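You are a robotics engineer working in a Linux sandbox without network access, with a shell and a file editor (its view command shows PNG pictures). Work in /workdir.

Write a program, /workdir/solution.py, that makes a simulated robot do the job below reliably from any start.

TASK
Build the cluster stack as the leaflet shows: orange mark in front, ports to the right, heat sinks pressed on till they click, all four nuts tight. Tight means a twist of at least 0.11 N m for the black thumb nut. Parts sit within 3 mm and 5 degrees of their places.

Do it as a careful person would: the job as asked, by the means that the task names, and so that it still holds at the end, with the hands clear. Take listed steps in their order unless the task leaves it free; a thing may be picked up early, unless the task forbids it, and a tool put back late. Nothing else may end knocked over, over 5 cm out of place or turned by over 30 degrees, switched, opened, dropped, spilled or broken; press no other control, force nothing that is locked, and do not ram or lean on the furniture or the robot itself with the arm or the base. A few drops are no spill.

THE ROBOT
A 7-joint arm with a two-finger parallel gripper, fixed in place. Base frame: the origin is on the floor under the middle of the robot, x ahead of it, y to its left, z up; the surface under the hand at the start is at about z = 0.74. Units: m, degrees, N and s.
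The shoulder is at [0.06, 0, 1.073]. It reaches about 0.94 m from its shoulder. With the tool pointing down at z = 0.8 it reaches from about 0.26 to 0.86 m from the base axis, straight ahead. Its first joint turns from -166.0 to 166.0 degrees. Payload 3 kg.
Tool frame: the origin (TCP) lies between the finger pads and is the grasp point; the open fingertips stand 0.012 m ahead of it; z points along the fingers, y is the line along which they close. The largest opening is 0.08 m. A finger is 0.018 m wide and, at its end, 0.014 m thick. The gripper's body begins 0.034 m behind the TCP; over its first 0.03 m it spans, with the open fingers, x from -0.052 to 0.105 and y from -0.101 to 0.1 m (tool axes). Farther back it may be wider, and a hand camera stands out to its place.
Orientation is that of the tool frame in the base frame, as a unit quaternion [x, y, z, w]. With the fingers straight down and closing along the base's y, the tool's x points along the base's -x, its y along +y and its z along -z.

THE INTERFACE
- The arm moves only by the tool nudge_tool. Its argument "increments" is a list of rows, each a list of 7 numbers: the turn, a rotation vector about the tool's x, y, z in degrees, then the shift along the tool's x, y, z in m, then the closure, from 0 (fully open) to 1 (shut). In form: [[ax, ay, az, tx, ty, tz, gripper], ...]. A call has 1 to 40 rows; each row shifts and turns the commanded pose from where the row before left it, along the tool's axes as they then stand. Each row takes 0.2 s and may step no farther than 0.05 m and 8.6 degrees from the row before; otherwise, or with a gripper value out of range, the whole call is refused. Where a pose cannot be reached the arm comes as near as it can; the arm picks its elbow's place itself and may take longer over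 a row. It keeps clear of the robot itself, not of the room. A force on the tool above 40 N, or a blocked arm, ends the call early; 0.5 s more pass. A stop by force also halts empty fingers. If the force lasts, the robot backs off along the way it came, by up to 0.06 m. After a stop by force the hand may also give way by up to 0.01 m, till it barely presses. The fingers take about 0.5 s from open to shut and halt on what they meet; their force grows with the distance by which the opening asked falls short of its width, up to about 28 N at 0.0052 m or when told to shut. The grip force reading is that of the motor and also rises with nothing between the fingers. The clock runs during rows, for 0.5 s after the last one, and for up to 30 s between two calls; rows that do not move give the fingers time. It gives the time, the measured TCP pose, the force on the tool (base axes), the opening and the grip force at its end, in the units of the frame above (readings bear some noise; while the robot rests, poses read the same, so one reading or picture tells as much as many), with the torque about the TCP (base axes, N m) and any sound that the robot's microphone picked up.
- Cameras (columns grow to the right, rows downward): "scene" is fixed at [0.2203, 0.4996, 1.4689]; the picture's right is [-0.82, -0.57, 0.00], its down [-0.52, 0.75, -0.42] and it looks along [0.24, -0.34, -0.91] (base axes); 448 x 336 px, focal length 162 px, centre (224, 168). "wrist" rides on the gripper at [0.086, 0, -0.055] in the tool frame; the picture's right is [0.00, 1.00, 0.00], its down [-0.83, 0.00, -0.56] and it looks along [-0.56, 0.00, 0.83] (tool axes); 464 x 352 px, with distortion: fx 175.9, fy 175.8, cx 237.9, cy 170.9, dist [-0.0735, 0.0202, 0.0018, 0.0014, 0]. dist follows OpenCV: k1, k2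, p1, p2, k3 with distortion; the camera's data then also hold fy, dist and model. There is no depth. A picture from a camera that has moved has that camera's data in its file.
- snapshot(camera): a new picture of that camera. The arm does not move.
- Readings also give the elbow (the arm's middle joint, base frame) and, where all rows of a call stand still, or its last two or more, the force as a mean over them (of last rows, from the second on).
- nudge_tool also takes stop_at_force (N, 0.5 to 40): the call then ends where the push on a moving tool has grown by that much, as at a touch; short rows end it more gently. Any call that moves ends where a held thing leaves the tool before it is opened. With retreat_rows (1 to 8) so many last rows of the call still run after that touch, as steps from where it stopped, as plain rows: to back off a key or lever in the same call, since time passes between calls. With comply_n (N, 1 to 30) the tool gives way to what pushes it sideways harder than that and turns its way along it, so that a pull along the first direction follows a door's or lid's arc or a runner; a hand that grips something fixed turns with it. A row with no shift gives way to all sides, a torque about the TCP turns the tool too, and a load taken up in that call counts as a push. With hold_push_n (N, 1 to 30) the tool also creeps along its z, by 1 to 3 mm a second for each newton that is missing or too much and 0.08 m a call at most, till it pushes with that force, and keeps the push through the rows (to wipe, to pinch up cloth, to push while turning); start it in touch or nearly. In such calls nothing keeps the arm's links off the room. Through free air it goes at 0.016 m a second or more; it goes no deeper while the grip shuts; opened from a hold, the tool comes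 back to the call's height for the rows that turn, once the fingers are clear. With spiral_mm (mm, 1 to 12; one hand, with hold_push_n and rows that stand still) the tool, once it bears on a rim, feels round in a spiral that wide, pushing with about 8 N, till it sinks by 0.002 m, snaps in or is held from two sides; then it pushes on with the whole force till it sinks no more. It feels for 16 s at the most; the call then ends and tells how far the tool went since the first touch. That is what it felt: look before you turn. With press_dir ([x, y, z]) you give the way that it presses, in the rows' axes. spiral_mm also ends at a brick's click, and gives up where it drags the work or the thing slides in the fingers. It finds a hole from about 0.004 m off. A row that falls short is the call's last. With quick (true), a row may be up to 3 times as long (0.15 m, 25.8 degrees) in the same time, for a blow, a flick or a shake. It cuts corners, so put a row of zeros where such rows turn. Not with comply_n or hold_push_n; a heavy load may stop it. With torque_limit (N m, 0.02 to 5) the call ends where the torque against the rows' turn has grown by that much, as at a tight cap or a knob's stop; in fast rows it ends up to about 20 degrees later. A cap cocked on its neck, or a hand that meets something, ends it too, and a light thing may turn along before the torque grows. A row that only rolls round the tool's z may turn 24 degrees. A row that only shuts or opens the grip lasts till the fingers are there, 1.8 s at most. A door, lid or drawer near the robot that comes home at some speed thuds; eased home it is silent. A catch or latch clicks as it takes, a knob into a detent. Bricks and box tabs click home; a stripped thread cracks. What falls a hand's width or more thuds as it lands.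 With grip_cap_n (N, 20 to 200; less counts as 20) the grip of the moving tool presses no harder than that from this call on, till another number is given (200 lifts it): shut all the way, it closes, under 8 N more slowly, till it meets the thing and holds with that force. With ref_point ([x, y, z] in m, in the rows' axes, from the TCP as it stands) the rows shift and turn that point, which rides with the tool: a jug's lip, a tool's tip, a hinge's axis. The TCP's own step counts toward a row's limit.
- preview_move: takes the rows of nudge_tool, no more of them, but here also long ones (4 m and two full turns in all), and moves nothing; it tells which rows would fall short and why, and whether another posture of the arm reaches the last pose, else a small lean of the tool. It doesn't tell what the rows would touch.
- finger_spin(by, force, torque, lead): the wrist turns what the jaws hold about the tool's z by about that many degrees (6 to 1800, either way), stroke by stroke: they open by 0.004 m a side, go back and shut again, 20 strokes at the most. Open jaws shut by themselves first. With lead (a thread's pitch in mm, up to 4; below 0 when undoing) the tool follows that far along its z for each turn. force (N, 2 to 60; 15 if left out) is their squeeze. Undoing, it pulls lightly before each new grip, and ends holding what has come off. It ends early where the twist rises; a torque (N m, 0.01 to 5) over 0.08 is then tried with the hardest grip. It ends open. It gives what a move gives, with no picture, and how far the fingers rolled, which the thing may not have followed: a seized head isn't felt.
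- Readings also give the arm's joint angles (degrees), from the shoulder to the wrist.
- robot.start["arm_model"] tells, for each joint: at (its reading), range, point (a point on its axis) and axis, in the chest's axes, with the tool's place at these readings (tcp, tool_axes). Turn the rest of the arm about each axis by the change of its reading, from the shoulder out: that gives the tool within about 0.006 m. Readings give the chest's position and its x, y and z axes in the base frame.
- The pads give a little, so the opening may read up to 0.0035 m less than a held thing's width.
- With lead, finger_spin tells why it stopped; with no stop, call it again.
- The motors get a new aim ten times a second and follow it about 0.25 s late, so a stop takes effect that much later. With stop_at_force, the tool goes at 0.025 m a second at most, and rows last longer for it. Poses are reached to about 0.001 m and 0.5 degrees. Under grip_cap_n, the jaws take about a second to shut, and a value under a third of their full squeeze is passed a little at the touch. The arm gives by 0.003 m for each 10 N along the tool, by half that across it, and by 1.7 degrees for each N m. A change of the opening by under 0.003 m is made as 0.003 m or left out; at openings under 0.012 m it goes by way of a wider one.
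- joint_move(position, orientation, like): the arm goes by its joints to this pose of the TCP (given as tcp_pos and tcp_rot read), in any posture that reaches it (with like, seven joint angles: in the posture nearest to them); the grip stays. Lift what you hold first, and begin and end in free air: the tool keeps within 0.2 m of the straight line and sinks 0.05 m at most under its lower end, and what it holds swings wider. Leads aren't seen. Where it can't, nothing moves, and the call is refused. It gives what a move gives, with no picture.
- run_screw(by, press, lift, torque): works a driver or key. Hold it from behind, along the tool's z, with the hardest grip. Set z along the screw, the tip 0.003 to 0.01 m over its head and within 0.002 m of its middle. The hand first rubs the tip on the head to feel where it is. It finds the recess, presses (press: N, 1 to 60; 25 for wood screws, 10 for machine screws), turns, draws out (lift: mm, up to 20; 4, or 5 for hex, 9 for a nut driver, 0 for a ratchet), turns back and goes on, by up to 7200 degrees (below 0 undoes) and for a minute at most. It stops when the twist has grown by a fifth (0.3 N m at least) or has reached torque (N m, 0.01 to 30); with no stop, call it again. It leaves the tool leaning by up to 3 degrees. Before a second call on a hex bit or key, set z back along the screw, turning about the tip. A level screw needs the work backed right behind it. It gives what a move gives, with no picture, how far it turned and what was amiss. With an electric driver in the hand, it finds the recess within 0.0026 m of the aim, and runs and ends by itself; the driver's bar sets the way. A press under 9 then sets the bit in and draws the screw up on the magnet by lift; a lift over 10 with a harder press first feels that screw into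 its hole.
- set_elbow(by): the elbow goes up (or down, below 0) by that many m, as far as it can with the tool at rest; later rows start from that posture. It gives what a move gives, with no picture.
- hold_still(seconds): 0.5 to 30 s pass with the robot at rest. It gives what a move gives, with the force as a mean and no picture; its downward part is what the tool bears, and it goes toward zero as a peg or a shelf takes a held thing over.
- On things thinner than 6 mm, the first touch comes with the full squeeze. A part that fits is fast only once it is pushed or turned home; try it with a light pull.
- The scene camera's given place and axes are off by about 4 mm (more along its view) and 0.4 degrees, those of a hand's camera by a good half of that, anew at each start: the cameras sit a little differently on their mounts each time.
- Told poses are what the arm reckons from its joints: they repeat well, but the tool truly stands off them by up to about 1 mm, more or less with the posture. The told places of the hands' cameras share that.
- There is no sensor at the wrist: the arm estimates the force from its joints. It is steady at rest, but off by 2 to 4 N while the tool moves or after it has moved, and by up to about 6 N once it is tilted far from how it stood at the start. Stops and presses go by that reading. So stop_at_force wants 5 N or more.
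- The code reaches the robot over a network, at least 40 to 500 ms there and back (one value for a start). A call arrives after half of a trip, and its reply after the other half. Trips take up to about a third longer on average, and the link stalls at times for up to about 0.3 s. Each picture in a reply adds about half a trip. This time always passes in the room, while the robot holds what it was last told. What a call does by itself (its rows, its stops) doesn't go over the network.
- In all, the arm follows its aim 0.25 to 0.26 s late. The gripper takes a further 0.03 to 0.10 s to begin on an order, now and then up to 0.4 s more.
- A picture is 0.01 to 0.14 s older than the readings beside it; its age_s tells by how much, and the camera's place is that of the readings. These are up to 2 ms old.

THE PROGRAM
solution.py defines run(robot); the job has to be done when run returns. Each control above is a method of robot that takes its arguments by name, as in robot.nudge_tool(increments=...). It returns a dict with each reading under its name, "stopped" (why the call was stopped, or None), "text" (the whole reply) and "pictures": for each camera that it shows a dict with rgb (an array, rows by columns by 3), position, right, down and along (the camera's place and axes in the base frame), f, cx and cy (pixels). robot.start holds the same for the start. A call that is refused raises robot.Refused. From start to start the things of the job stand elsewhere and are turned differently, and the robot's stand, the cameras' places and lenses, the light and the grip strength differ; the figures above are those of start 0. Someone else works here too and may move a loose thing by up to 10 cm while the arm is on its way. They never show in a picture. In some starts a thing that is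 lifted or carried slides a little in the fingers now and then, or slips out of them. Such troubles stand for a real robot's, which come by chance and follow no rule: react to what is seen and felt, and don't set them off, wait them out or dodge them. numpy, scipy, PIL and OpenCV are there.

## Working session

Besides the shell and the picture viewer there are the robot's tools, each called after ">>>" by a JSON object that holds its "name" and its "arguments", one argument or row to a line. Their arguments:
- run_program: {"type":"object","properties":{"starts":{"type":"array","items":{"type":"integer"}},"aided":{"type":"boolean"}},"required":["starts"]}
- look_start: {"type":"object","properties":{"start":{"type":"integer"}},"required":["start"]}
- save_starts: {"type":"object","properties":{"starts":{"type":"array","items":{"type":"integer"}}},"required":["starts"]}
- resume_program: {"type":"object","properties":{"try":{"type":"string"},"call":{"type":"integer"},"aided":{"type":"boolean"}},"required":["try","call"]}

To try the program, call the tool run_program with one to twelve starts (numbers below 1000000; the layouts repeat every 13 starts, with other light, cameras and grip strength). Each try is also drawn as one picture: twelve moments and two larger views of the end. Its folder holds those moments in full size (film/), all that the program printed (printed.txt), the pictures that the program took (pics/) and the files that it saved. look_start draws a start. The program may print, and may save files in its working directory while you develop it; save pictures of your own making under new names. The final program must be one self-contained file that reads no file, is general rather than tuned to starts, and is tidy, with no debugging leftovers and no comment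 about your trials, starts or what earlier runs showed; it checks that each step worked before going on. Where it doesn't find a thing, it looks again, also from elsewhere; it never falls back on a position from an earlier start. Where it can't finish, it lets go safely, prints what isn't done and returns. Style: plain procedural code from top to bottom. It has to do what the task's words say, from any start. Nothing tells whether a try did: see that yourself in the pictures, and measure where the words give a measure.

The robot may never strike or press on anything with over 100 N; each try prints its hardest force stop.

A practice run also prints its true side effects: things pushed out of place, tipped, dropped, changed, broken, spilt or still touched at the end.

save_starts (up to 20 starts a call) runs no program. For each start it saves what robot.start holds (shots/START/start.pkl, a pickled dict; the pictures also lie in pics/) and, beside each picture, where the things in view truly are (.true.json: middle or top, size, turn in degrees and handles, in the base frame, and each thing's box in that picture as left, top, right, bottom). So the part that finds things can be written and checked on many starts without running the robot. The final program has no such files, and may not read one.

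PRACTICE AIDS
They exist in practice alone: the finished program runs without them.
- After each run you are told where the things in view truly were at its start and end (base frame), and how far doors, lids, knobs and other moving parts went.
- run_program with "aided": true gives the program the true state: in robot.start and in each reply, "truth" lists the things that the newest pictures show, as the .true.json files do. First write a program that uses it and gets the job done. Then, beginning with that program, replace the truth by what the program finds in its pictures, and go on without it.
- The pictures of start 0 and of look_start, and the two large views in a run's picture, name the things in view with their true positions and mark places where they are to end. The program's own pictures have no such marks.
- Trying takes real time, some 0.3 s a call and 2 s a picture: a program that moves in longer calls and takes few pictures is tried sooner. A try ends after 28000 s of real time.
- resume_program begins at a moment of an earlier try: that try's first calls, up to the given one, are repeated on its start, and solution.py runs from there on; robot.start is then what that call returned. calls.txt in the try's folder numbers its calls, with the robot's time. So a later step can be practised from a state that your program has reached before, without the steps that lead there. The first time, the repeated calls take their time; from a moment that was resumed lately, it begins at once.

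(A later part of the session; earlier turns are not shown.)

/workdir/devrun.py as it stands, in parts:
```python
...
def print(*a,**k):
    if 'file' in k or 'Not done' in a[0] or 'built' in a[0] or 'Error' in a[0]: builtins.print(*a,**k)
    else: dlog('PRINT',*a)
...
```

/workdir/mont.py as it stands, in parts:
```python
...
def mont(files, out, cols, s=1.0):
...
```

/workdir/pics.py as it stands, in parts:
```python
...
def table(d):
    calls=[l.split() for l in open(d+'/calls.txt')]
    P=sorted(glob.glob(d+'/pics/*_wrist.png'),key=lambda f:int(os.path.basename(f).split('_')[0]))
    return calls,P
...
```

>>> {"name": "run_program", "arguments": {
  "starts": [236,237,238,239,240,241,242,243,244,245,246,247]
}}

```text
start 236: the program ran to its end; ended at 2100 s after 805 calls; force stops 0; side effects: none; picture: runs/040_start236/film.png
truly, at the start (base frame, m): cluster base middle [0.369, 0.493, 0.781], turned -133.0 degrees; green node board middle [0.552, 0.361, 0.749], turned 76.0 degrees; white spacer middle [0.602, 0.5, 0.751], turned -52.0 degrees; blue node board middle [0.238, 0.57, 0.749], turned 114.0 degrees; white spacer middle [0.503, 0.511, 0.751], turned -157.0 degrees; white spacer middle [0.477, 0.464, 0.751], turned -100.0 degrees; vented cover middle [0.505, 0.663, 0.758], turned -44.0 degrees; clip-on heat sink middle [0.534, 0.482, 0.747], turned -57.0 degrees; clip-on heat sink middle [0.646, 0.459, 0.747], turned -75.0 degrees; black thumb nut middle [0.417, 0.355, 0.745], turned -25.0 degrees; black thumb nut middle [0.411, 0.427, 0.745], turned -43.0 degrees; black thumb nut middle [0.63, 0.366, 0.745], turned -67.0 degrees; kitchen scale tare button middle [0.668, -0.109, 0.759], slid to -0.0 (shut 0.0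, open 0.002); kitchen scale middle [0.767, -0.131, 0.749], turned -135.0 degrees; weighing tray middle [0.78, -0.144, 0.765], turned -135.0 degrees
truly, at the end (base frame, m): cluster base middle [0.371, 0.489, 0.781], turned -34.0 degrees; green node board middle [0.372, 0.489, 0.771], turned -34.0 degrees; white spacer middle [0.391, 0.449, 0.798], turned 163.0 degrees; white spacer middle [0.391, 0.449, 0.775], turned -130.0 degrees; blue node board middle [0.372, 0.489, 0.794], turned -34.0 degrees; vented cover middle [0.371, 0.489, 0.811], turned -34.0 degrees; clip-on heat sink middle [0.364, 0.492, 0.795], turned 56.0 degrees; black thumb nut middle [0.351, 0.529, 0.818], turned -145.0 degrees; black thumb nut middle [0.416, 0.485, 0.818], turned 66.0 degrees; black thumb nut middle [0.326, 0.493, 0.818], turned -68.0 degrees; black thumb nut middle [0.391, 0.449, 0.818], turned 42.0 degrees; board rest middle [0.505, 0.663, 0.748], turned -44.0 degrees; cluster leaflet middle [0.561, 0.818, 0.873], turned -45.0 degrees
truly, parts that move: kitchen scale tare button slides from 0 (shut) to 2 (open) mm: -0 at the start, -0 to -0 on the way, -0 at the end; charger lid turns from 0 (shut) to 110 (open) degrees: -0 at the start, -0 to -0 on the way, -0 at the end
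The stack is built and its nuts are tight.

start 237: the program ran to its end; ended at 2106 s after 927 calls; force stops 0; side effects: none; picture: runs/040_start237/film.png
truly, at the start (base frame, m): cluster base middle [0.726, 0.013, 0.781], turned 78.0 degrees; green node board middle [0.882, -0.201, 0.757], turned -74.0 degrees; white spacer middle [0.621, 0.233, 0.751], turned 29.0 degrees; white spacer middle [0.576, 0.048, 0.751], turned 153.0 degrees; white spacer middle [0.652, 0.255, 0.751], turned -105.0 degrees; white spacer middle [0.652, -0.096, 0.751], turned 60.0 degrees; blue node board middle [0.741, -0.166, 0.749], turned -113.0 degrees; white spacer middle [0.62, -0.11, 0.751], turned -155.0 degrees; white spacer middle [0.665, 0.15, 0.751], turned 107.0 degrees; vented cover middle [0.894, -0.045, 0.758], turned -79.0 degrees; clip-on heat sink middle [0.796, -0.113, 0.747], turned -120.0 degrees; clip-on heat sink middle [0.852, -0.249, 0.747], turned 103.0 degrees; black thumb nut middle [0.636, -0.033, 0.745], turned -93.0 degrees; black thumb nut middle [0.704, -0.134, 0.745], turned -15.0 degrees; black thumb nut middle [0.653, -0.214, 0.745], turned -88.0 degrees
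truly, at the end (base frame, m): cluster base middle [0.723, 0.015, 0.781], turned -86.0 degrees; green node board middle [0.723, 0.014, 0.771], turned -86.0 degrees; blue node board middle [0.724, 0.014, 0.794], turned -86.0 degrees; white spacer middle [0.704, -0.026, 0.798], turned 94.0 degrees; white spacer middle [0.698, 0.052, 0.775], turned 98.0 degrees; white spacer middle [0.699, 0.053, 0.798], turned 144.0 degrees; white spacer middle [0.704, -0.026, 0.775], turned -86.0 degrees; vented cover middle [0.723, 0.016, 0.811], turned 94.0 degrees; clip-on heat sink middle [0.721, 0.023, 0.795], turned -85.0 degrees; black thumb nut middle [0.748, -0.022, 0.819], turned 110.0 degrees; black thumb nut middle [0.699, 0.052, 0.818], turned 164.0 degrees; black thumb nut middle [0.704, -0.025, 0.818], turned 160.0 degrees; black thumb nut middle [0.742, 0.056, 0.818], turned 131.0 degrees; board rest middle [0.894, -0.045, 0.748], turned -79.0 degrees; cluster leaflet middle [1.094, 0.09, 0.873], turned -94.0 degrees
truly, parts that move: kitchen scale tare button slides from 0 (shut) to 2 (open) mm: -0 at the start, -0 to -0 on the way, -0 at the end
cover: it does not go on
The stack is built and its nuts are tight.

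start 238: the program ran to its end; ended at 2326 s after 865 calls; force stops 0; side effects: none; picture: runs/040_start238/film.png
truly, at the start (base frame, m): cluster base middle [0.663, 0.104, 0.781], turned -100.0 degrees; green node board middle [0.709, -0.189, 0.749], turned 173.0 degrees; white spacer middle [0.746, 0.152, 0.751], turned -53.0 degrees; white spacer middle [0.671, 0.212, 0.751], turned 170.0 degrees; blue node board middle [0.921, -0.096, 0.768], turned 65.0 degrees; white spacer middle [0.798, 0.079, 0.751], turned -179.0 degrees; white spacer middle [0.789, 0.16, 0.751], turned -28.0 degrees; white spacer middle [0.747, 0.255, 0.751], turned 152.0 degrees; vented cover middle [0.907, 0.013, 0.758], turned -81.0 degrees; clip-on heat sink middle [0.826, -0.041, 0.747], turned -165.0 degrees; clip-on heat sink middle [0.814, -0.179, 0.747], turned -127.0 degrees; black thumb nut middle [0.619, -0.004, 0.745], turned 109.0 degrees; black thumb nut middle [0.709, -0.008, 0.745], turned -72.0 degrees; black thumb nut middle [0.634, -0.06, 0.745], turned -112.0 degrees; black thumb nut middle [0.621, -0.199, 0.745], turned -75.0 degrees
truly, at the end (base frame, m): cluster base middle [0.658, 0.103, 0.781], turned -81.0 degrees; green node board middle [0.658, 0.102, 0.771], turned -81.0 degrees; white spacer middle [0.642, 0.062, 0.798], turned 124.0 degrees; blue node board middle [0.658, 0.102, 0.794], turned -82.0 degrees; white spacer middle [0.642, 0.061, 0.775], turned -178.0 degrees; white spacer middle [0.63, 0.139, 0.798], turned -160.0 degrees; vented cover middle [0.658, 0.103, 0.811], turned -82.0 degrees; clip-on heat sink middle [0.654, 0.111, 0.795], turned -172.0 degrees; black thumb nut middle [0.685, 0.068, 0.818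], turned 119.0 degrees; black thumb nut middle [0.674, 0.145, 0.818], turned -98.0 degrees; black thumb nut middle [0.63, 0.139, 0.818], turned -87.0 degrees; black thumb nut middle [0.642, 0.061, 0.818], turned -53.0 degrees; board rest middle [0.911, 0.014, 0.748], turned -81.0 degrees
truly, parts that move: kitchen scale tare button slides from 0 (shut) to 2 (open) mm: -0 at the start, -0 to -0 on the way, -0 at the end
The stack is built and its nuts are tight.

start 239: the program ran to its end; ended at 2169 s after 927 calls; force stops 0; side effects: none; picture: runs/040_start239/film.png
truly, at the start (base frame, m): cluster base middle [0.667, 0.281, 0.781], turned 37.0 degrees; green node board middle [0.757, 0.132, 0.755], turned 38.0 degrees; white spacer middle [0.468, 0.517, 0.751], turned -49.0 degrees; white spacer middle [0.347, 0.424, 0.751], turned 99.0 degrees; white spacer middle [0.459, 0.327, 0.751], turned 4.0 degrees; white spacer middle [0.586, 0.398, 0.751], turned -152.0 degrees; blue node board middle [0.725, 0.453, 0.765], turned -50.0 degrees; white spacer middle [0.596, 0.214, 0.751], turned -4.0 degrees; white spacer middle [0.536, 0.485, 0.751], turned 145.0 degrees; white spacer middle [0.474, 0.405, 0.751], turned -1.0 degrees; white spacer middle [0.583, 0.331, 0.751], turned 39.0 degrees; vented cover middle [0.808, 0.355, 0.758], turned -50.0 degrees; clip-on heat sink middle [0.755, 0.24, 0.747], turned -34.0 degrees; clip-on heat sink middle [0.852, 0.216, 0.747], turned -72.0 degrees; black thumb nut middle [0.681, 0.176, 0.745], turned -45.0 degrees; black thumb nut middle [0.612, 0.171, 0.745], turned -25.0 degrees
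truly, at the end (base frame, m): cluster base middle [0.664, 0.279, 0.781], turned -63.0 degrees; green node board middle [0.665, 0.278, 0.771], turned -62.0 degrees; white spacer middle [0.662, 0.234, 0.798], turned -121.0 degrees; blue node board middle [0.665, 0.277, 0.794], turned -63.0 degrees; white spacer middle [0.663, 0.234, 0.774], turned -73.0 degrees; vented cover middle [0.664, 0.279, 0.811], turned -63.0 degrees; clip-on heat sink middle [0.659, 0.284, 0.795], turned 118.0 degrees; black thumb nut middle [0.627, 0.303, 0.818], turned -178.0 degrees; black thumb nut middle [0.702, 0.254, 0.818], turned -129.0 degrees; black thumb nut middle [0.666, 0.324, 0.818], turned -126.0 degrees; black thumb nut middle [0.663, 0.234, 0.818], turned 165.0 degrees; board rest middle [0.808, 0.355, 0.748], turned -50.0 degrees; cluster leaflet middle [0.924, 0.495, 0.873], turned -43.0 degrees
truly, parts that move: kitchen scale tare button slides from 0 (shut) to 2 (open) mm: -0 at the start, -0 to -0 on the way, -0 at the end
sink: it slipped out of the fingers
sink: it is not on its seat
sink: the arm was stopped on its way
spacer: it slipped out of the fingers
spacer: it is not on its seat
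The stack is built and its nuts are tight.

start 240: the program ran to its end; ended at 2342 s after 868 calls; force stops 0; side effects: none; picture: runs/040_start240/film.png
truly, at the start (base frame, m): cluster base middle [0.397, 0.407, 0.781], turned 151.0 degrees; green node board middle [0.614, 0.416, 0.758], turned 87.0 degrees; white spacer middle [0.516, 0.482, 0.751], turned -162.0 degrees; white spacer middle [0.279, 0.332, 0.751], turned -114.0 degrees; white spacer middle [0.403, 0.502, 0.751], turned -138.0 degrees; blue node board middle [0.35, 0.627, 0.765], turned -142.0 degrees; white spacer middle [0.453, 0.546, 0.751], turned 121.0 degrees; white spacer middle [0.407, 0.537, 0.751], turned -27.0 degrees; white spacer middle [0.311, 0.504, 0.751], turned -77.0 degrees; white spacer middle [0.525, 0.57, 0.751], turned -52.0 degrees; vented cover middle [0.454, 0.618, 0.758], turned 1.0 degrees; clip-on heat sink middle [0.599, 0.553, 0.747], turned 11.0 degrees; clip-on heat sink middle [0.67, 0.537, 0.747], turned -147.0 degrees; black thumb nut middle [0.598, 0.484, 0.745], turned 19.0 degrees; black thumb nut middle [0.68, 0.392, 0.745], turned -25.0 degrees
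truly, at the end (base frame, m): cluster base middle [0.393, 0.398, 0.781], turned -42.0 degrees; green node board middle [0.394, 0.398, 0.771], turned -42.0 degrees; blue node board middle [0.394, 0.397, 0.794], turned -42.0 degrees; white spacer middle [0.407, 0.356, 0.775], turned -112.0 degrees; white spacer middle [0.408, 0.356, 0.798], turned 126.0 degrees; vented cover middle [0.393, 0.398, 0.811], turned -41.0 degrees; clip-on heat sink middle [0.386, 0.402, 0.795], turned 48.0 degrees; black thumb nut middle [0.35, 0.408, 0.818], turned -176.0 degrees; black thumb nut middle [0.437, 0.389, 0.818], turned 158.0 degrees; black thumb nut middle [0.379, 0.441, 0.818], turned 141.0 degrees; black thumb nut middle [0.408, 0.356, 0.818], turned 86.0 degrees; board rest middle [0.454, 0.618, 0.748], turned 1.0 degrees
truly, parts that move: kitchen scale tare button slides from 0 (shut) to 2 (open) mm: -0 at the start, -0 to -0 on the way, -0 at the end
spacer: it is not to be seen where it was
The stack is built and its nuts are tight.

start 241: the program ran to its end; ended at 2060 s after 909 calls; force stops 0; side effects: none; picture: runs/040_start241/film.png
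truly, at the start (base frame, m): cluster base middle [0.415, 0.299, 0.781], turned 132.0 degrees; green node board middle [0.678, 0.279, 0.763], turned 31.0 degrees; white spacer middle [0.358, 0.441, 0.751], turned -74.0 degrees; white spacer middle [0.541, 0.476, 0.751], turned 17.0 degrees; white spacer middle [0.604, 0.402, 0.751], turned 32.0 degrees; white spacer middle [0.486, 0.441, 0.751], turned -68.0 degrees; blue node board middle [0.758, 0.398, 0.76], turned 126.0 degrees; white spacer middle [0.496, 0.503, 0.751], turned 6.0 degrees; white spacer middle [0.676, 0.509, 0.751], turned 11.0 degrees; white spacer middle [0.47, 0.374, 0.751], turned -25.0 degrees; vented cover middle [0.598, 0.508, 0.758], turned -41.0 degrees; clip-on heat sink middle [0.721, 0.248, 0.747], turned -36.0 degrees; black thumb nut middle [0.567, 0.31, 0.745], turned -59.0 degrees; black thumb nut middle [0.527, 0.206, 0.745], turned -35.0 degrees; black thumb nut middle [0.604, 0.135, 0.745], turned -72.0 degrees; black thumb nut middle [0.562, 0.181, 0.745], turned -48.0 degrees
truly, at the end (base frame, m): cluster base middle [0.415, 0.291, 0.781], turned -53.0 degrees; green node board middle [0.415, 0.291, 0.771], turned -53.0 degrees; blue node board middle [0.415, 0.291, 0.794], turned -53.0 degrees; white spacer middle [0.421, 0.247, 0.798], turned -13.0 degrees; white spacer middle [0.421, 0.247, 0.775], turned -95.0 degrees; vented cover middle [0.415, 0.292, 0.811], turned 127.0 degrees; clip-on heat sink middle [0.408, 0.296, 0.795], turned 127.0 degrees; black thumb nut middle [0.421, 0.247, 0.818], turned 51.0 degrees; black thumb nut middle [0.456, 0.273, 0.818], turned -172.0 degrees; black thumb nut middle [0.409, 0.336, 0.818], turned 97.0 degrees; black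 thumb nut middle [0.374, 0.309, 0.818], turned 123.0 degrees; board rest middle [0.598, 0.508, 0.748], turned -41.0 degrees
truly, parts that move: kitchen scale tare button slides from 0 (shut) to 2 (open) mm: -0 at the start, -0 to -0 on the way, -0 at the end
spacer: it is not to be seen where it was
spacer: it slipped out of the fingers
spacer: it is not on its seat
nut: it slipped out of the fingers
nut: it is not on its seat
The stack is built and its nuts are tight.

start 242: the program ran to its end; ended at 2548 s after 846 calls; force stops 0; side effects: none; picture: runs/040_start242/film.png
truly, at the start (base frame, m): cluster base middle [0.493, 0.3, 0.781], turned -33.0 degrees; green node board middle [0.768, 0.222, 0.749], turned -125.0 degrees; white spacer middle [0.622, 0.152, 0.751], turned 108.0 degrees; white spacer middle [0.462, 0.208, 0.751], turned 154.0 degrees; white spacer middle [0.448, 0.421, 0.751], turned 164.0 degrees; white spacer middle [0.402, 0.371, 0.751], turned 146.0 degrees; blue node board middle [0.461, 0.573, 0.749], turned -121.0 degrees; white spacer middle [0.549, 0.548, 0.751], turned 104.0 degrees; white spacer middle [0.533, 0.168, 0.751], turned -174.0 degrees; white spacer middle [0.36, 0.425, 0.751], turned 50.0 degrees; vented cover middle [0.626, 0.407, 0.758], turned -45.0 degrees; clip-on heat sink middle [0.619, 0.236, 0.747], turned -36.0 degrees; clip-on heat sink middle [0.695, 0.189, 0.747], turned -59.0 degrees; black thumb nut middle [0.555, 0.134, 0.745], turned -105.0 degrees; black thumb nut middle [0.653, 0.209, 0.745], turned 86.0 degrees; black thumb nut middle [0.657, 0.132, 0.745], turned -78.0 degrees
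truly, at the end (base frame, m): cluster base middle [0.489, 0.296, 0.781], turned -54.0 degrees; green node board middle [0.491, 0.295, 0.771], turned -54.0 degrees; white spacer middle [0.494, 0.251, 0.774], turned 130.0 degrees; blue node board middle [0.491, 0.295, 0.794], turned -54.0 degrees; white spacer middle [0.449, 0.314, 0.798], turned 161.0 degrees; white spacer middle [0.495, 0.252, 0.798], turned 69.0 degrees; white spacer middle [0.449, 0.314, 0.775], turned 153.0 degrees; vented cover middle [0.49, 0.296, 0.811], turned -54.0 degrees; clip-on heat sink middle [0.484, 0.301, 0.795], turned -54.0 degrees; black thumb nut middle [0.53, 0.278, 0.818], turned -131.0 degrees; black thumb nut middle [0.484, 0.341, 0.818], turned 88.0 degrees; black thumb nut middle [0.495, 0.252, 0.818], turned -122.0 degrees; black thumb nut middle [0.448, 0.315, 0.818], turned -58.0 degrees; board rest middle [0.626, 0.407, 0.748], turned -45.0 degrees; cluster leaflet middle [0.753, 0.56, 0.873], turned -54.0 degrees
truly, parts that move: kitchen scale tare button slides from 0 (shut) to 2 (open) mm: -0 at the start, -0 to -0 on the way, -0 at the end
spacer: it is not to be seen where it was
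The stack is built and its nuts are tight.

start 243: the program ran to its end; ended at 2033 s after 851 calls; force stops 0; side effects: none; picture: runs/040_start243/film.png
truly, at the start (base frame, m): cluster base middle [0.438, 0.512, 0.781], turned -115.0 degrees; green node board middle [0.6, 0.327, 0.754], turned 79.0 degrees; white spacer middle [0.354, 0.576, 0.751], turned -13.0 degrees; white spacer middle [0.3, 0.543, 0.751], turned 76.0 degrees; white spacer middle [0.636, 0.604, 0.751], turned 157.0 degrees; blue node board middle [0.446, 0.712, 0.765], turned -48.0 degrees; white spacer middle [0.509, 0.732, 0.751], turned 144.0 degrees; white spacer middle [0.559, 0.507, 0.751], turned 159.0 degrees; vented cover middle [0.533, 0.617, 0.758], turned -48.0 degrees; clip-on heat sink middle [0.543, 0.43, 0.747], turned -56.0 degrees; clip-on heat sink middle [0.637, 0.413, 0.747], turned -177.0 degrees; black thumb nut middle [0.457, 0.361, 0.745], turned -28.0 degrees; black thumb nut middle [0.494, 0.381, 0.745], turned -57.0 degrees; black thumb nut middle [0.465, 0.314, 0.745], turned -27.0 degrees; black thumb nut middle [0.581, 0.279, 0.746], turned -67.0 degrees
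truly, at the end (base frame, m): cluster base middle [0.439, 0.51, 0.781], turned -40.0 degrees; green node board middle [0.439, 0.511, 0.771], turned -40.0 degrees; blue node board middle [0.439, 0.51, 0.794], turned -40.0 degrees; white spacer middle [0.455, 0.469, 0.775], turned 176.0 degrees; white spacer middle [0.455, 0.469, 0.798], turned 5.0 degrees; white spacer middle [0.394, 0.518, 0.798], turned 140.0 degrees; vented cover middle [0.439, 0.511, 0.811], turned -40.0 degrees; clip-on heat sink middle [0.431, 0.515, 0.795], turned -40.0 degrees; black thumb nut middle [0.423, 0.552, 0.818], turned 51.0 degrees; black thumb nut middle [0.483, 0.502, 0.818], turned 21.0 degrees; black thumb nut middle [0.395, 0.518, 0.818], turned 55.0 degrees; black thumb nut middle [0.455, 0.469, 0.818], turned 18.0 degrees; board rest middle [0.533, 0.617, 0.748], turned -48.0 degrees; cluster leaflet middle [0.735, 0.735, 0.873], turned -37.0 degrees
truly, parts that move: charger lid turns from 0 (shut) to 110 (open) degrees: -0 at the start, -0 to -0 on the way, -0 at the end; kitchen scale tare button slides from 0 (shut) to 2 (open) mm: -0 at the start, -0 to -0 on the way, -0 at the end
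sink: it does not lie squarely
The stack is built and its nuts are tight.

start 244: the program ran to its end; ended at 2513 s after 1000 calls; force stops 0; side effects: none; picture: runs/040_start244/film.png
truly, at the start (base frame, m): cluster base middle [0.37, 0.413, 0.781], turned 107.0 degrees; green node board middle [0.706, 0.617, 0.757], turned -129.0 degrees; white spacer middle [0.361, 0.56, 0.751], turned -97.0 degrees; white spacer middle [0.279, 0.487, 0.751], turned 156.0 degrees; white spacer middle [0.176, 0.453, 0.751], turned -149.0 degrees; blue node board middle [0.268, 0.641, 0.762], turned 147.0 degrees; white spacer middle [0.27, 0.357, 0.751], turned 152.0 degrees; white spacer middle [0.262, 0.563, 0.751], turned 15.0 degrees; white spacer middle [0.203, 0.485, 0.751], turned -170.0 degrees; white spacer middle [0.482, 0.574, 0.751], turned 85.0 degrees; vented cover middle [0.442, 0.636, 0.758], turned 3.0 degrees; clip-on heat sink middle [0.629, 0.488, 0.747], turned 29.0 degrees; clip-on heat sink middle [0.675, 0.569, 0.747], turned 14.0 degrees; black thumb nut middle [0.49, 0.458, 0.745], turned 37.0 degrees; black thumb nut middle [0.667, 0.371, 0.745], turned 22.0 degrees; black thumb nut middle [0.626, 0.409, 0.745], turned 12.0 degrees
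truly, at the end (base frame, m): cluster base middle [0.368, 0.406, 0.781], turned -35.0 degrees; green node board middle [0.369, 0.405, 0.771], turned -35.0 degrees; white spacer middle [0.388, 0.366, 0.798], turned 134.0 degrees; white spacer middle [0.387, 0.365, 0.774], turned 17.0 degrees; blue node board middle [0.369, 0.406, 0.794], turned -35.0 degrees; white spacer middle [0.323, 0.409, 0.774], turned 37.0 degrees; white spacer middle [0.324, 0.41, 0.798], turned -40.0 degrees; vented cover middle [0.368, 0.406, 0.811], turned -35.0 degrees; clip-on heat sink middle [0.36, 0.409, 0.795], turned 145.0 degrees; black thumb nut middle [0.323, 0.41, 0.818], turned -17.0 degrees; black thumb nut middle [0.413, 0.402, 0.819], turned -72.0 degrees; black thumb nut middle [0.388, 0.366, 0.818], turned -133.0 degrees; black thumb nut middle [0.348, 0.446, 0.818], turned -126.0 degrees; board rest middle [0.442, 0.636, 0.748], turned 3.0 degrees
truly, parts that move: kitchen scale tare button slides from 0 (shut) to 2 (open) mm: -0 at the start, -0 to -0 on the way, -0 at the end
nut: it is not to be seen where it was
nut: it slipped out of the fingers
nut: it is not on its seat
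nut: it slipped out of the fingers
nut: it is not on its seat
The stack is built and its nuts are tight.

start 245: the program ran to its end; ended at 1990 s after 839 calls; force stops 0; side effects: none; picture: runs/040_start245/film.png
truly, at the start (base frame, m): cluster base middle [0.404, 0.556, 0.781], turned -47.0 degrees; green node board middle [0.636, 0.4, 0.76], turned -146.0 degrees; white spacer middle [0.356, 0.706, 0.751], turned -115.0 degrees; white spacer middle [0.436, 0.426, 0.751], turned -59.0 degrees; white spacer middle [0.368, 0.413, 0.751], turned -174.0 degrees; blue node board middle [0.275, 0.592, 0.749], turned -135.0 degrees; white spacer middle [0.485, 0.472, 0.751], turned 120.0 degrees; white spacer middle [0.19, 0.62, 0.751], turned 154.0 degrees; white spacer middle [0.373, 0.473, 0.751], turned 78.0 degrees; white spacer middle [0.131, 0.656, 0.751], turned 78.0 degrees; vented cover middle [0.531, 0.675, 0.758], turned -39.0 degrees; clip-on heat sink middle [0.487, 0.608, 0.747], turned -15.0 degrees; clip-on heat sink middle [0.614, 0.423, 0.747], turned -76.0 degrees; black thumb nut middle [0.406, 0.384, 0.745], turned -81.0 degrees
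truly, at the end (base frame, m): cluster base middle [0.403, 0.554, 0.781], turned -34.0 degrees; green node board middle [0.403, 0.555, 0.771], turned -34.0 degrees; blue node board middle [0.404, 0.554, 0.794], turned -34.0 degrees; white spacer middle [0.423, 0.514, 0.775], turned 121.0 degrees; white spacer middle [0.423, 0.515, 0.798], turned 54.0 degrees; vented cover middle [0.403, 0.555, 0.811], turned -34.0 degrees; clip-on heat sink middle [0.395, 0.557, 0.795], turned -124.0 degrees; black thumb nut middle [0.423, 0.515, 0.818], turned 9.0 degrees; black thumb nut middle [0.447, 0.551, 0.818], turned -68.0 degrees; black thumb nut middle [0.358, 0.558, 0.818], turned 4.0 degrees; black thumb nut middle [0.383, 0.594, 0.818], turned 24.0 degrees; board rest middle [0.531, 0.675, 0.748], turned -39.0 degrees; cluster leaflet middle [0.612, 0.864, 0.873], turned -51.0 degrees
truly, parts that move: charger lid turns from 0 (shut) to 110 (open) degrees: -0 at the start, -0 to -0 on the way, -0 at the end; kitchen scale tare button slides from 0 (shut) to 2 (open) mm: -0 at the start, -0 to -0 on the way, -0 at the end
blue: it has been moved
spacer: it slipped out of the fingers
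spacer: it is not on its seat
nut: it is not to be seen where it was
The stack is built and its nuts are tight.

start 246: the program ran to its end; ended at 2153 s after 888 calls; force stops 0; side effects: none; picture: runs/040_start246/film.png
truly, at the start (base frame, m): cluster base middle [0.462, 0.484, 0.781], turned -63.0 degrees; green node board middle [0.684, 0.436, 0.769], turned 27.0 degrees; white spacer middle [0.322, 0.481, 0.751], turned -53.0 degrees; white spacer middle [0.32, 0.601, 0.751], turned -176.0 degrees; white spacer middle [0.388, 0.372, 0.751], turned 127.0 degrees; white spacer middle [0.242, 0.552, 0.751], turned 44.0 degrees; blue node board middle [0.34, 0.751, 0.752], turned -67.0 degrees; white spacer middle [0.316, 0.531, 0.751], turned 7.0 degrees; white spacer middle [0.305, 0.57, 0.751], turned 128.0 degrees; white spacer middle [0.358, 0.401, 0.751], turned 29.0 degrees; white spacer middle [0.279, 0.48, 0.751], turned -65.0 degrees; vented cover middle [0.506, 0.613, 0.758], turned -40.0 degrees; clip-on heat sink middle [0.539, 0.368, 0.747], turned -73.0 degrees; clip-on heat sink middle [0.675, 0.446, 0.747], turned -66.0 degrees; black thumb nut middle [0.561, 0.436, 0.745], turned 21.0 degrees; black thumb nut middle [0.487, 0.332, 0.745], turned 26.0 degrees
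truly, at the end (base frame, m): cluster base middle [0.46, 0.482, 0.781], turned -41.0 degrees; green node board middle [0.461, 0.482, 0.771], turned -41.0 degrees; white spacer middle [0.416, 0.492, 0.775], turned 25.0 degrees; white spacer middle [0.475, 0.44, 0.798], turned 172.0 degrees; white spacer middle [0.417, 0.492, 0.798], turned 83.0 degrees; blue node board middle [0.461, 0.482, 0.794], turned -41.0 degrees; white spacer middle [0.475, 0.44, 0.775], turned -78.0 degrees; vented cover middle [0.46, 0.483, 0.811], turned -41.0 degrees; clip-on heat sink middle [0.453, 0.486, 0.795], turned -41.0 degrees; black thumb nut middle [0.445, 0.524, 0.818], turned -14.0 degrees; black thumb nut middle [0.416, 0.491, 0.818], turned 41.0 degrees; black thumb nut middle [0.475, 0.44, 0.818], turned -36.0 degrees; black thumb nut middle [0.504, 0.473, 0.818], turned -44.0 degrees; board rest middle [0.506, 0.613, 0.748], turned -40.0 degrees; cluster leaflet middle [0.592, 0.772, 0.873], turned -49.0 degrees
truly, parts that move: kitchen scale tare button slides from 0 (shut) to 2 (open) mm: -0 at the start, -0 to -0 on the way, -0 at the end; charger lid turns from 0 (shut) to 110 (open) degrees: -0 at the start, -0 to -0 on the way, -0 at the end
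green: it slipped out of the fingers
green: it is not on its seat
spacer: it is not to be seen where it was
The stack is built and its nuts are tight.

start 247: the program ran to its end; ended at 2074 s after 834 calls; force stops 0; side effects: none; picture: runs/040_start247/film.png
truly, at the start (base frame, m): cluster base middle [0.344, 0.427, 0.781], turned 120.0 degrees; green node board middle [0.473, 0.31, 0.749], turned -74.0 degrees; white spacer middle [0.293, 0.634, 0.751], turned 78.0 degrees; white spacer middle [0.168, 0.523, 0.751], turned 51.0 degrees; white spacer middle [0.391, 0.565, 0.751], turned 43.0 degrees; white spacer middle [0.262, 0.742, 0.751], turned -74.0 degrees; blue node board middle [0.481, 0.644, 0.765], turned 133.0 degrees; white spacer middle [0.22, 0.511, 0.751], turned -76.0 degrees; white spacer middle [0.186, 0.586, 0.751], turned 39.0 degrees; white spacer middle [0.245, 0.665, 0.751], turned -21.0 degrees; white spacer middle [0.469, 0.522, 0.751], turned -88.0 degrees; vented cover middle [0.572, 0.569, 0.758], turned -45.0 degrees; clip-on heat sink middle [0.526, 0.398, 0.747], turned -125.0 degrees; clip-on heat sink middle [0.627, 0.423, 0.747], turned 119.0 degrees; black thumb nut middle [0.516, 0.475, 0.745], turned 66.0 degrees; black thumb nut middle [0.569, 0.371, 0.745], turned -71.0 degrees
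truly, at the end (base frame, m): cluster base middle [0.344, 0.421, 0.781], turned -33.0 degrees; green node board middle [0.345, 0.419, 0.771], turned -33.0 degrees; white spacer middle [0.366, 0.382, 0.798], turned 97.0 degrees; blue node board middle [0.345, 0.42, 0.794], turned -33.0 degrees; white spacer middle [0.3, 0.424, 0.798], turned -165.0 degrees; white spacer middle [0.366, 0.382, 0.775], turned 105.0 degrees; vented cover middle [0.344, 0.421, 0.811], turned 147.0 degrees; clip-on heat sink middle [0.337, 0.423, 0.795], turned -33.0 degrees; black thumb nut middle [0.323, 0.46, 0.818], turned -90.0 degrees; black thumb nut middle [0.365, 0.381, 0.818], turned 146.0 degrees; black thumb nut middle [0.389, 0.418, 0.818], turned 158.0 degrees; black thumb nut middle [0.3, 0.423, 0.818], turned 178.0 degrees; board rest middle [0.572, 0.569, 0.748], turned -45.0 degrees
truly, parts that move: kitchen scale tare button slides from 0 (shut) to 2 (open) mm: -0 at the start, -0 to -0 on the way, -0 at the end; charger lid turns from 0 (shut) to 110 (open) degrees: -0 at the start, -0 to -0 on the way, -0 at the end
base: the arm was stopped on its way
nut: it slipped out of the fingers
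nut: it is not on its seat
The stack is built and its nuts are tight.
```

```bash
cd /workdir && cmp solution.py final_040.py && echo same; ls runs/040_start247 runs/040_start247/film; head -30 runs/040_start247/calls.txt | cut -c1-220; cat pics.py; cat mont.py
```

```text
same
runs/040_start247:
calls.txt
film
film.png
pics
printed.txt
solution.py

runs/040_start247/film:
00_0s.png
01_51s.png
02_88s.png
03_164s.png
04_274s.png
05_431s.png
06_600s.png
07_826s.png
08_1039s.png
09_1316s.png
10_1636s.png
11_2074s.png
1 0.1 s snapshot
2 4.0 s nudge_tool
3 5.7 s nudge_tool
4 10.9 s nudge_tool
5 11.1 s snapshot
6 14.9 s nudge_tool
7 15.1 s snapshot
8 18.8 s nudge_tool
9 18.9 s snapshot
10 22.7 s nudge_tool
11 22.8 s snapshot
12 27.6 s nudge_tool
13 27.7 s snapshot
14 30.1 s nudge_tool
15 30.2 s snapshot
16 32.6 s nudge_tool
17 32.7 s snapshot
18 37.7 s nudge_tool
19 37.9 s snapshot
20 41.4 s nudge_tool
21 41.6 s snapshot
22 43.9 s nudge_tool
23 44.1 s snapshot
24 46.7 s nudge_tool
25 46.9 s snapshot
26 51.2 s nudge_tool
27 51.4 s snapshot
28 53.5 s nudge_tool
29 53.7 s snapshot
30 57.3 s nudge_tool
import sys,glob,json,mont,cv2,os
def table(d):
    calls=[l.split() for l in open(d+'/calls.txt')]
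    P=sorted(glob.glob(d+'/pics/*_wrist.png'),key=lambda f:int(os.path.basename(f).split('_')[0]))
    return calls,P
if __name__=='__main__':
    d=glob.glob('runs/%s_start%s'%(sys.argv[1],sys.argv[2]))[0]; calls,P=table(d)
    snaps=[int(c[0]) for c in calls if c[3]=='snapshot']; print(len(snaps),len(P))
    P=P[-len(snaps):]; a,b=int(sys.argv[3]),int(sys.argv[4])
    sel=[(c,p) for c,p in zip(snaps,P) if a<=c<=b]
    for k,(c,p) in enumerate(sel): print(k,c,os.path.basename(p),json.load(open(p[:-3]+'json'))['position'])
    mont.mont([p for c,p in sel],'v/a.png',4,float(sys.argv[5]) if len(sys.argv)>5 else 1)
import sys, cv2, numpy as np
def mont(files, out, cols, s=1.0):
    ims=[cv2.imread(f) if isinstance(f,str) else f for f in files]
    ims=[cv2.resize(i,None,fx=s,fy=s,interpolation=cv2.INTER_CUBIC) for i in ims]
    h=max(i.shape[0] for i in ims); w=max(i.shape[1] for i in ims)
    rows=(len(ims)+cols-1)//cols
    M=np.zeros((rows*h,cols*w,3),np.uint8)
    for k,i in enumerate(ims):
        r,c=divmod(k,cols); M[r*h:r*h+i.shape[0],c*w:c*w+i.shape[1]]=i
        cv2.putText(M,str(k),(c*w+3,r*h+14),0,0.5,(0,255,255),1)
    cv2.imwrite(out,M)
if __name__=='__main__':
    mont(sys.argv[4:],sys.argv[1],int(sys.argv[2]),float(sys.argv[3]))
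```

View /workdir/runs/040_start247/film.png

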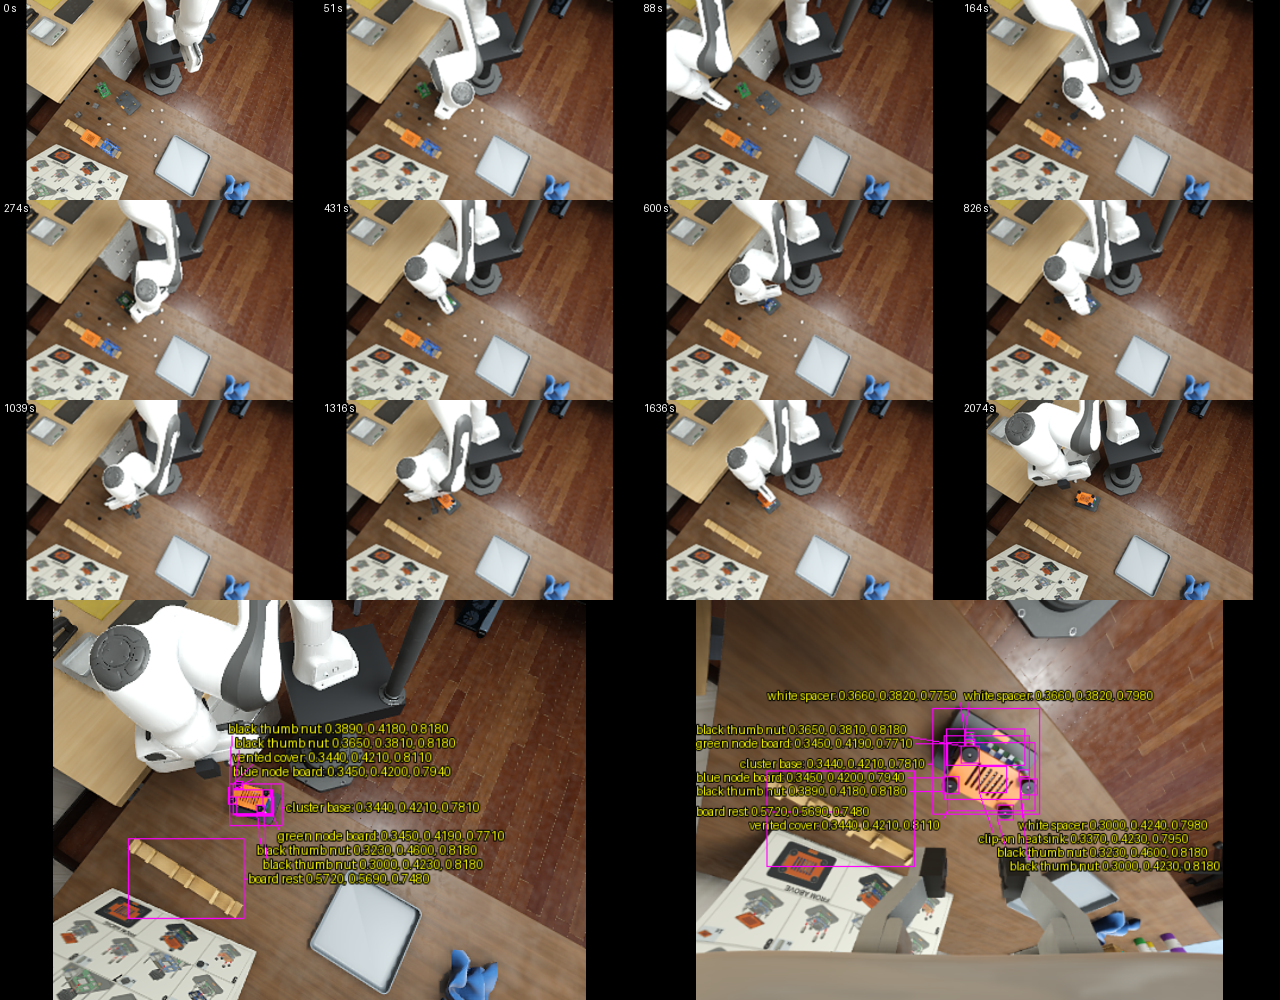

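```bash
cd /workdir && cat runs/040_start239/printed.txt; python3 - <<'E'
import glob,os,mont,cv2,json
from pics import table
ims=[]
for s in range(236,248):
    d='runs/040_start%d'%s
    im=cv2.imread(d+'/film.png'); ims.append(im[600:,690:1230].copy())
    calls,P=table(d)
    print(s,[ (c[0],c[3]) for c in calls if c[3] not in('snapshot','nudge_tool','preview_move','finger_spin','set_elbow')], sum(c[3]=='finger_spin' for c in calls))
mont.mont(ims,'v/a.png',4,0.9)
E
awk '$4!="snapshot"' runs/040_start239/calls.txt | sed -n 90,260p | awk '{printf "%s:%s:%s ",$1,$2,substr($4,1,3)}'
```

```text
sink: it slipped out of the fingers
sink: it is not on its seat
sink: the arm was stopped on its way
spacer: it slipped out of the fingers
spacer: it is not on its seat
The stack is built and its nuts are tight.
236 [] 12
237 [] 12
238 [] 14
239 [] 10
240 [] 11
241 [] 12
242 [] 15
243 [] 12
244 [] 12
245 [] 11
246 [] 12
247 [] 12
155:283.3:pre 156:284.4:nud 157:287.4:nud 159:288.7:nud 161:290.2:nud 163:291.5:nud 165:295.1:nud 167:296.4:nud 168:298.2:nud 170:298.7:pre 171:306.2:nud 173:309.7:nud 174:310.8:nud 175:312.5:nud 176:315.8:nud 178:319.7:nud 180:323.6:nud 182:327.6:pre 183:328.9:nud 184:335.8:nud 186:339.4:nud 188:340.7:nud 189:342.5:nud 191:343.4:pre 192:352.3:nud 193:353.6:nud 194:355.3:nud 195:356.9:nud 196:357.3:pre 197:358.6:pre 198:364.6:nud 200:368.1:nud 201:369.3:nud 202:371.2:nud 203:376.7:nud 204:378.6:set 206:382.5:nud 208:386.4:nud 210:389.6:nud 212:393.6:nud 214:397.5:nud 216:399.6:nud 217:401.6:nud 219:405.0:nud 221:406.3:nud 222:408.2:nud 224:411.6:nud 226:412.9:nud 228:415.1:nud 229:416.1:nud 230:418.0:nud 231:420.5:nud 233:424.4:nud 235:428.4:nud 237:430.6:nud 238:435.7:nud 240:441.0:nud 241:442.2:nud 242:443.5:nud 243:444.8:nud 244:446.0:nud 245:447.3:nud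 246:448.6:nud 247:449.8:nud 248:451.1:nud 249:452.4:nud 250:453.6:nud 251:455.1:nud 252:456.8:nud 253:459.2:nud 255:463.1:nud 257:467.1:nud 259:471.7:nud 261:475.6:nud 263:479.5:nud 265:482.2:nud 266:485.3:nud 268:486.6:nud 270:490.0:nud 272:491.3:nud 273:493.1:nud 275:494.6:nud 276:495.6:nud 277:497.5:nud 278:500.8:nud 280:504.7:nud 282:508.7:nud 283:509.8:set 285:512.0:nud 287:515.9:nud 289:519.8:nud 291:522.9:nud 292:526.0:nud 294:529.9:nud 296:533.9:nud 298:536.2:pre 299:537.6:nud 300:541.5:nud 302:545.0:nud 304:546.3:nud 305:548.2:nud 307:548.7:pre 308:554.6:nud 310:558.1:nud 311:559.5:nud 312:561.1:nud 313:566.0:nud 315:570.0:nud 317:573.9:nud 318:575.1:set 320:577.4:nud 321:583.5:nud 323:584.8:nud 325:586.1:nud 327:589.5:nud 329:590.8:nud 330:592.6:nud 332:595.9:nud 334:597.3:nud 336:598.6:nud 338:607.0:nud 339:608.0:nud 340:609.7:nud 341:613.0:nud 343:616.9:nud 345:620.8:nud 347:624.6:nud 348:625.9:set 350:629.8:nud 352:633.7:nud 354:636.1:nud 355:639.4:nud 357:640.7:nud 359:644.0:nud 361:645.3:nud 362:647.2:nud 364:650.4:nud 366:651.8:nud 368:660.5:nud 369:661.9:nud 370:663.8:nud 371:667.0:nud 373:671.0:nud 375:674.9:nud 377:678.2:nud 379:682.2:nud 381:686.1:nud 383:688.5:nud 384:691.7:nud 386:693.1:nud 388:696.4:nud 390:697.7:nud 391:699.6:nud 393:702.8:nud 395:704.2:nud 397:705.6:nud 399:714.1:nud 400:715.2:nud 401:716.8:nud 402:720.1:nud 403:721.3:set 405:725.2:nud 407:729.1:nud 409:733.2:nud 411:737.1:nud 413:741.0:nud 415:743.7:nud 416:747.1:nud 418:748.5:nud 420:751.8:nud 422:753.1:nud 
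```

View /workdir/v/a.png

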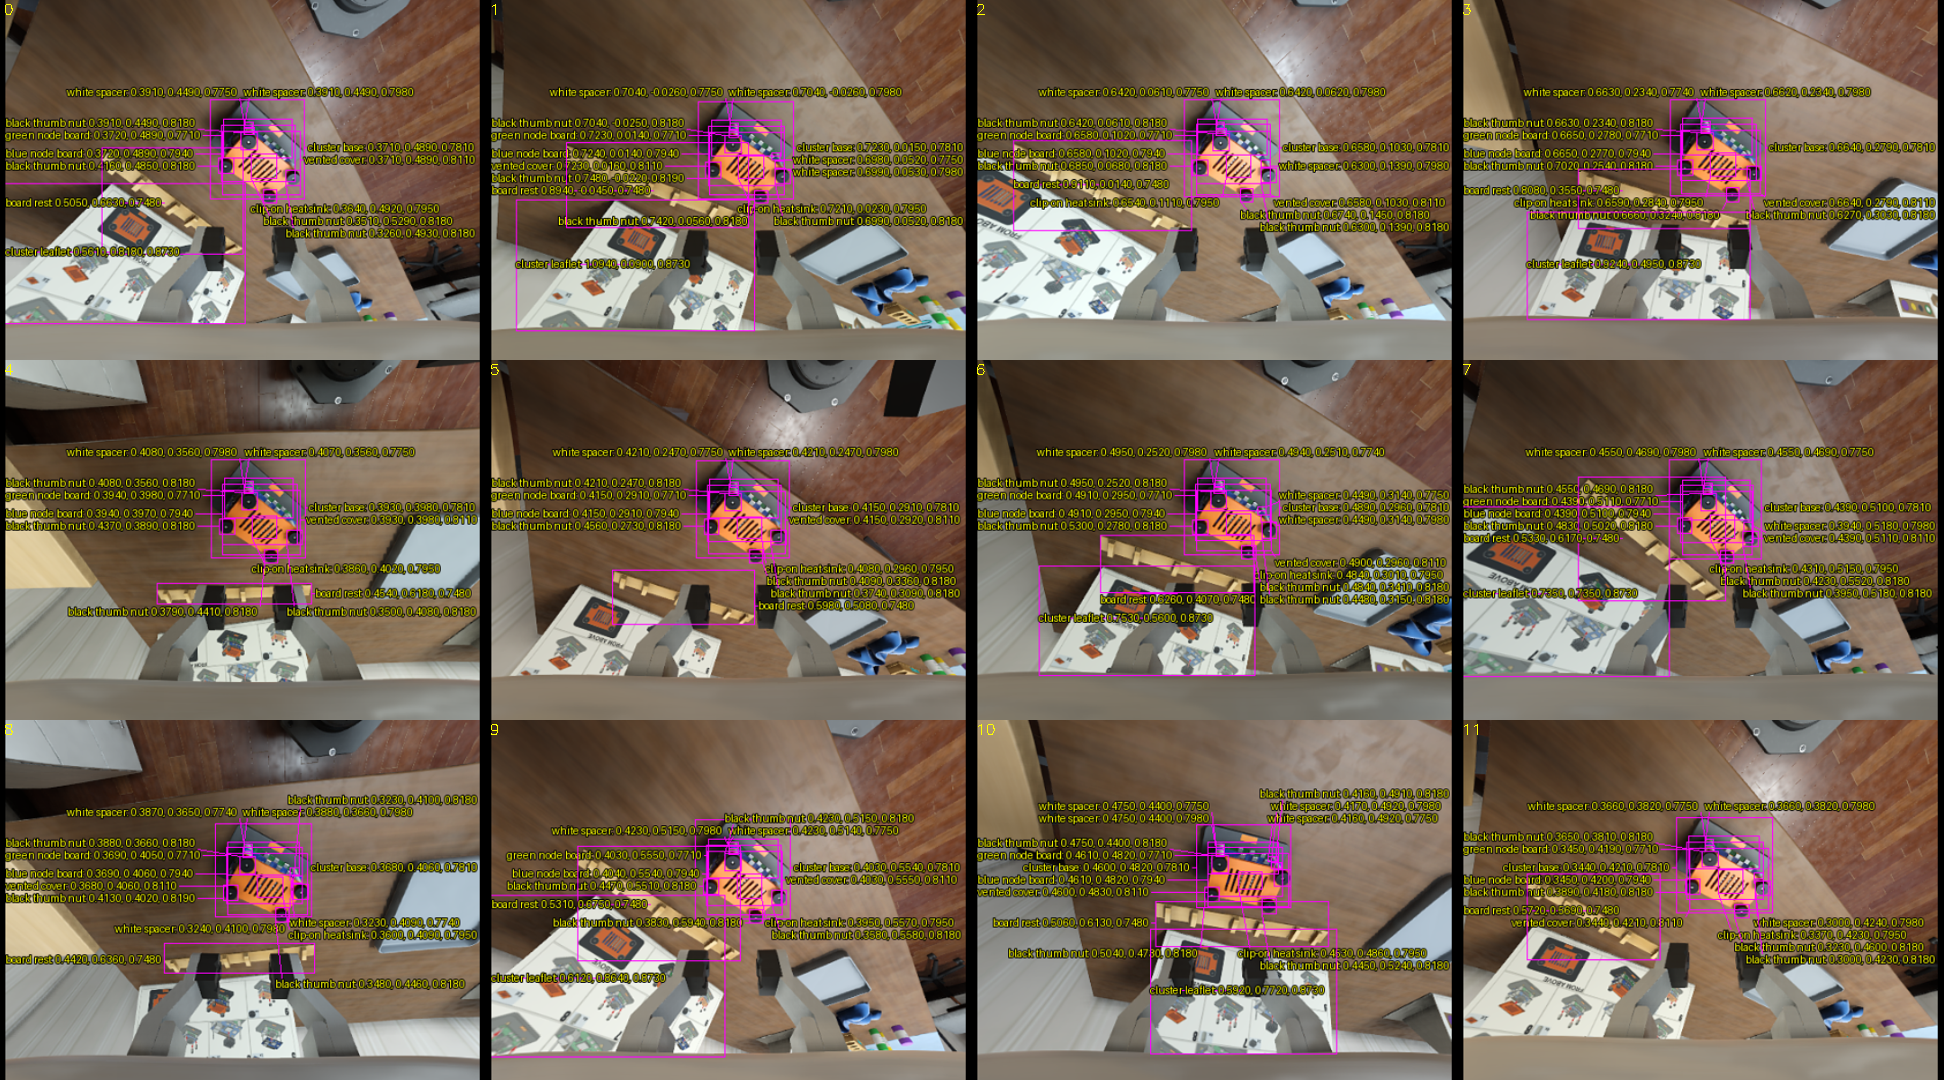

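```bash
cd /workdir && cat > solution.py <<'E'
def run(robot):
    print(robot.start["stopped"])
    print(robot.start["text"][:900])
E
```

```text
(no output)
```

>>> {"name": "resume_program", "arguments": {
  "try": "040_start247",
  "call": 2
}}

```text
start 247: the program ran to its end; ended at 4 s after 0 calls; force stops 0; side effects: none; picture: runs/041_start247/film.png
truly, at the start (base frame, m): cluster base middle [0.344, 0.427, 0.781], turned 120.0 degrees; green node board middle [0.473, 0.31, 0.749], turned -74.0 degrees; white spacer middle [0.293, 0.634, 0.751], turned 78.0 degrees; white spacer middle [0.168, 0.523, 0.751], turned 51.0 degrees; white spacer middle [0.391, 0.565, 0.751], turned 43.0 degrees; white spacer middle [0.262, 0.742, 0.751], turned -74.0 degrees; blue node board middle [0.481, 0.644, 0.765], turned 133.0 degrees; white spacer middle [0.22, 0.511, 0.751], turned -76.0 degrees; white spacer middle [0.186, 0.586, 0.751], turned 39.0 degrees; white spacer middle [0.245, 0.665, 0.751], turned -21.0 degrees; white spacer middle [0.469, 0.522, 0.751], turned -88.0 degrees; vented cover middle [0.572, 0.569, 0.758], turned -45.0 degrees; clip-on heat sink middle [0.526, 0.398, 0.747], turned -125.0 degrees; clip-on heat sink middle [0.627, 0.423, 0.747], turned 119.0 degrees; black thumb nut middle [0.516, 0.475, 0.745], turned 66.0 degrees; black thumb nut middle [0.569, 0.371, 0.745], turned -71.0 degrees
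truly, at the end (base frame, m): cluster base middle [0.344, 0.427, 0.781], turned 120.0 degrees; green node board middle [0.473, 0.31, 0.749], turned -74.0 degrees; white spacer middle [0.168, 0.523, 0.751], turned 51.0 degrees; white spacer middle [0.391, 0.565, 0.751], turned 43.0 degrees; blue node board middle [0.481, 0.644, 0.765], turned 133.0 degrees; white spacer middle [0.22, 0.511, 0.751], turned -76.0 degrees; white spacer middle [0.469, 0.522, 0.751], turned -88.0 degrees; vented cover middle [0.572, 0.569, 0.758], turned -45.0 degrees; clip-on heat sink middle [0.526, 0.398, 0.747], turned -125.0 degrees; clip-on heat sink middle [0.627, 0.423, 0.747], turned 119.0 degrees; black thumb nut middle [0.516, 0.475, 0.745], turned 66.0 degrees; black thumb nut middle [0.569, 0.371, 0.745], turned -71.0 degrees; black thumb nut middle [0.515, 0.309, 0.745], turned -71.0 degrees; black thumb nut middle [0.505, 0.208, 0.745], turned -29.0 degrees
None
t: 4.0
tcp_pos: [0.1977, 0.124, 1.0404]
tcp_rot: [0.118, 0.993, 0.0, 0.0]
ft_force: [-0.3, -0.9, 1.4]
ft_torque: [0.15, 0.07, 0.07]
width: 0.08
grip_force: 0.0
joint angles: [3.3, -90.0, 32.4, 173.7, 32.5, 95.3, 20.3]
elbow: [-0.258, 0.026, 1.1433]
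out of reach, approached as far as the arm can: row 15 (row 15: the arm would meet the robot's body; short by 0.017 m and 1.0 degrees)
joints allow a turn about the tool's z of: [0.0, -10.0]
chest position: [-0.0002, 0.0002, 1.073]
chest axes: [[1.0, -0.0001, 0.0], [0.0001, 1.0, 0.0], [0.0, 0.0, 1.0]]
```

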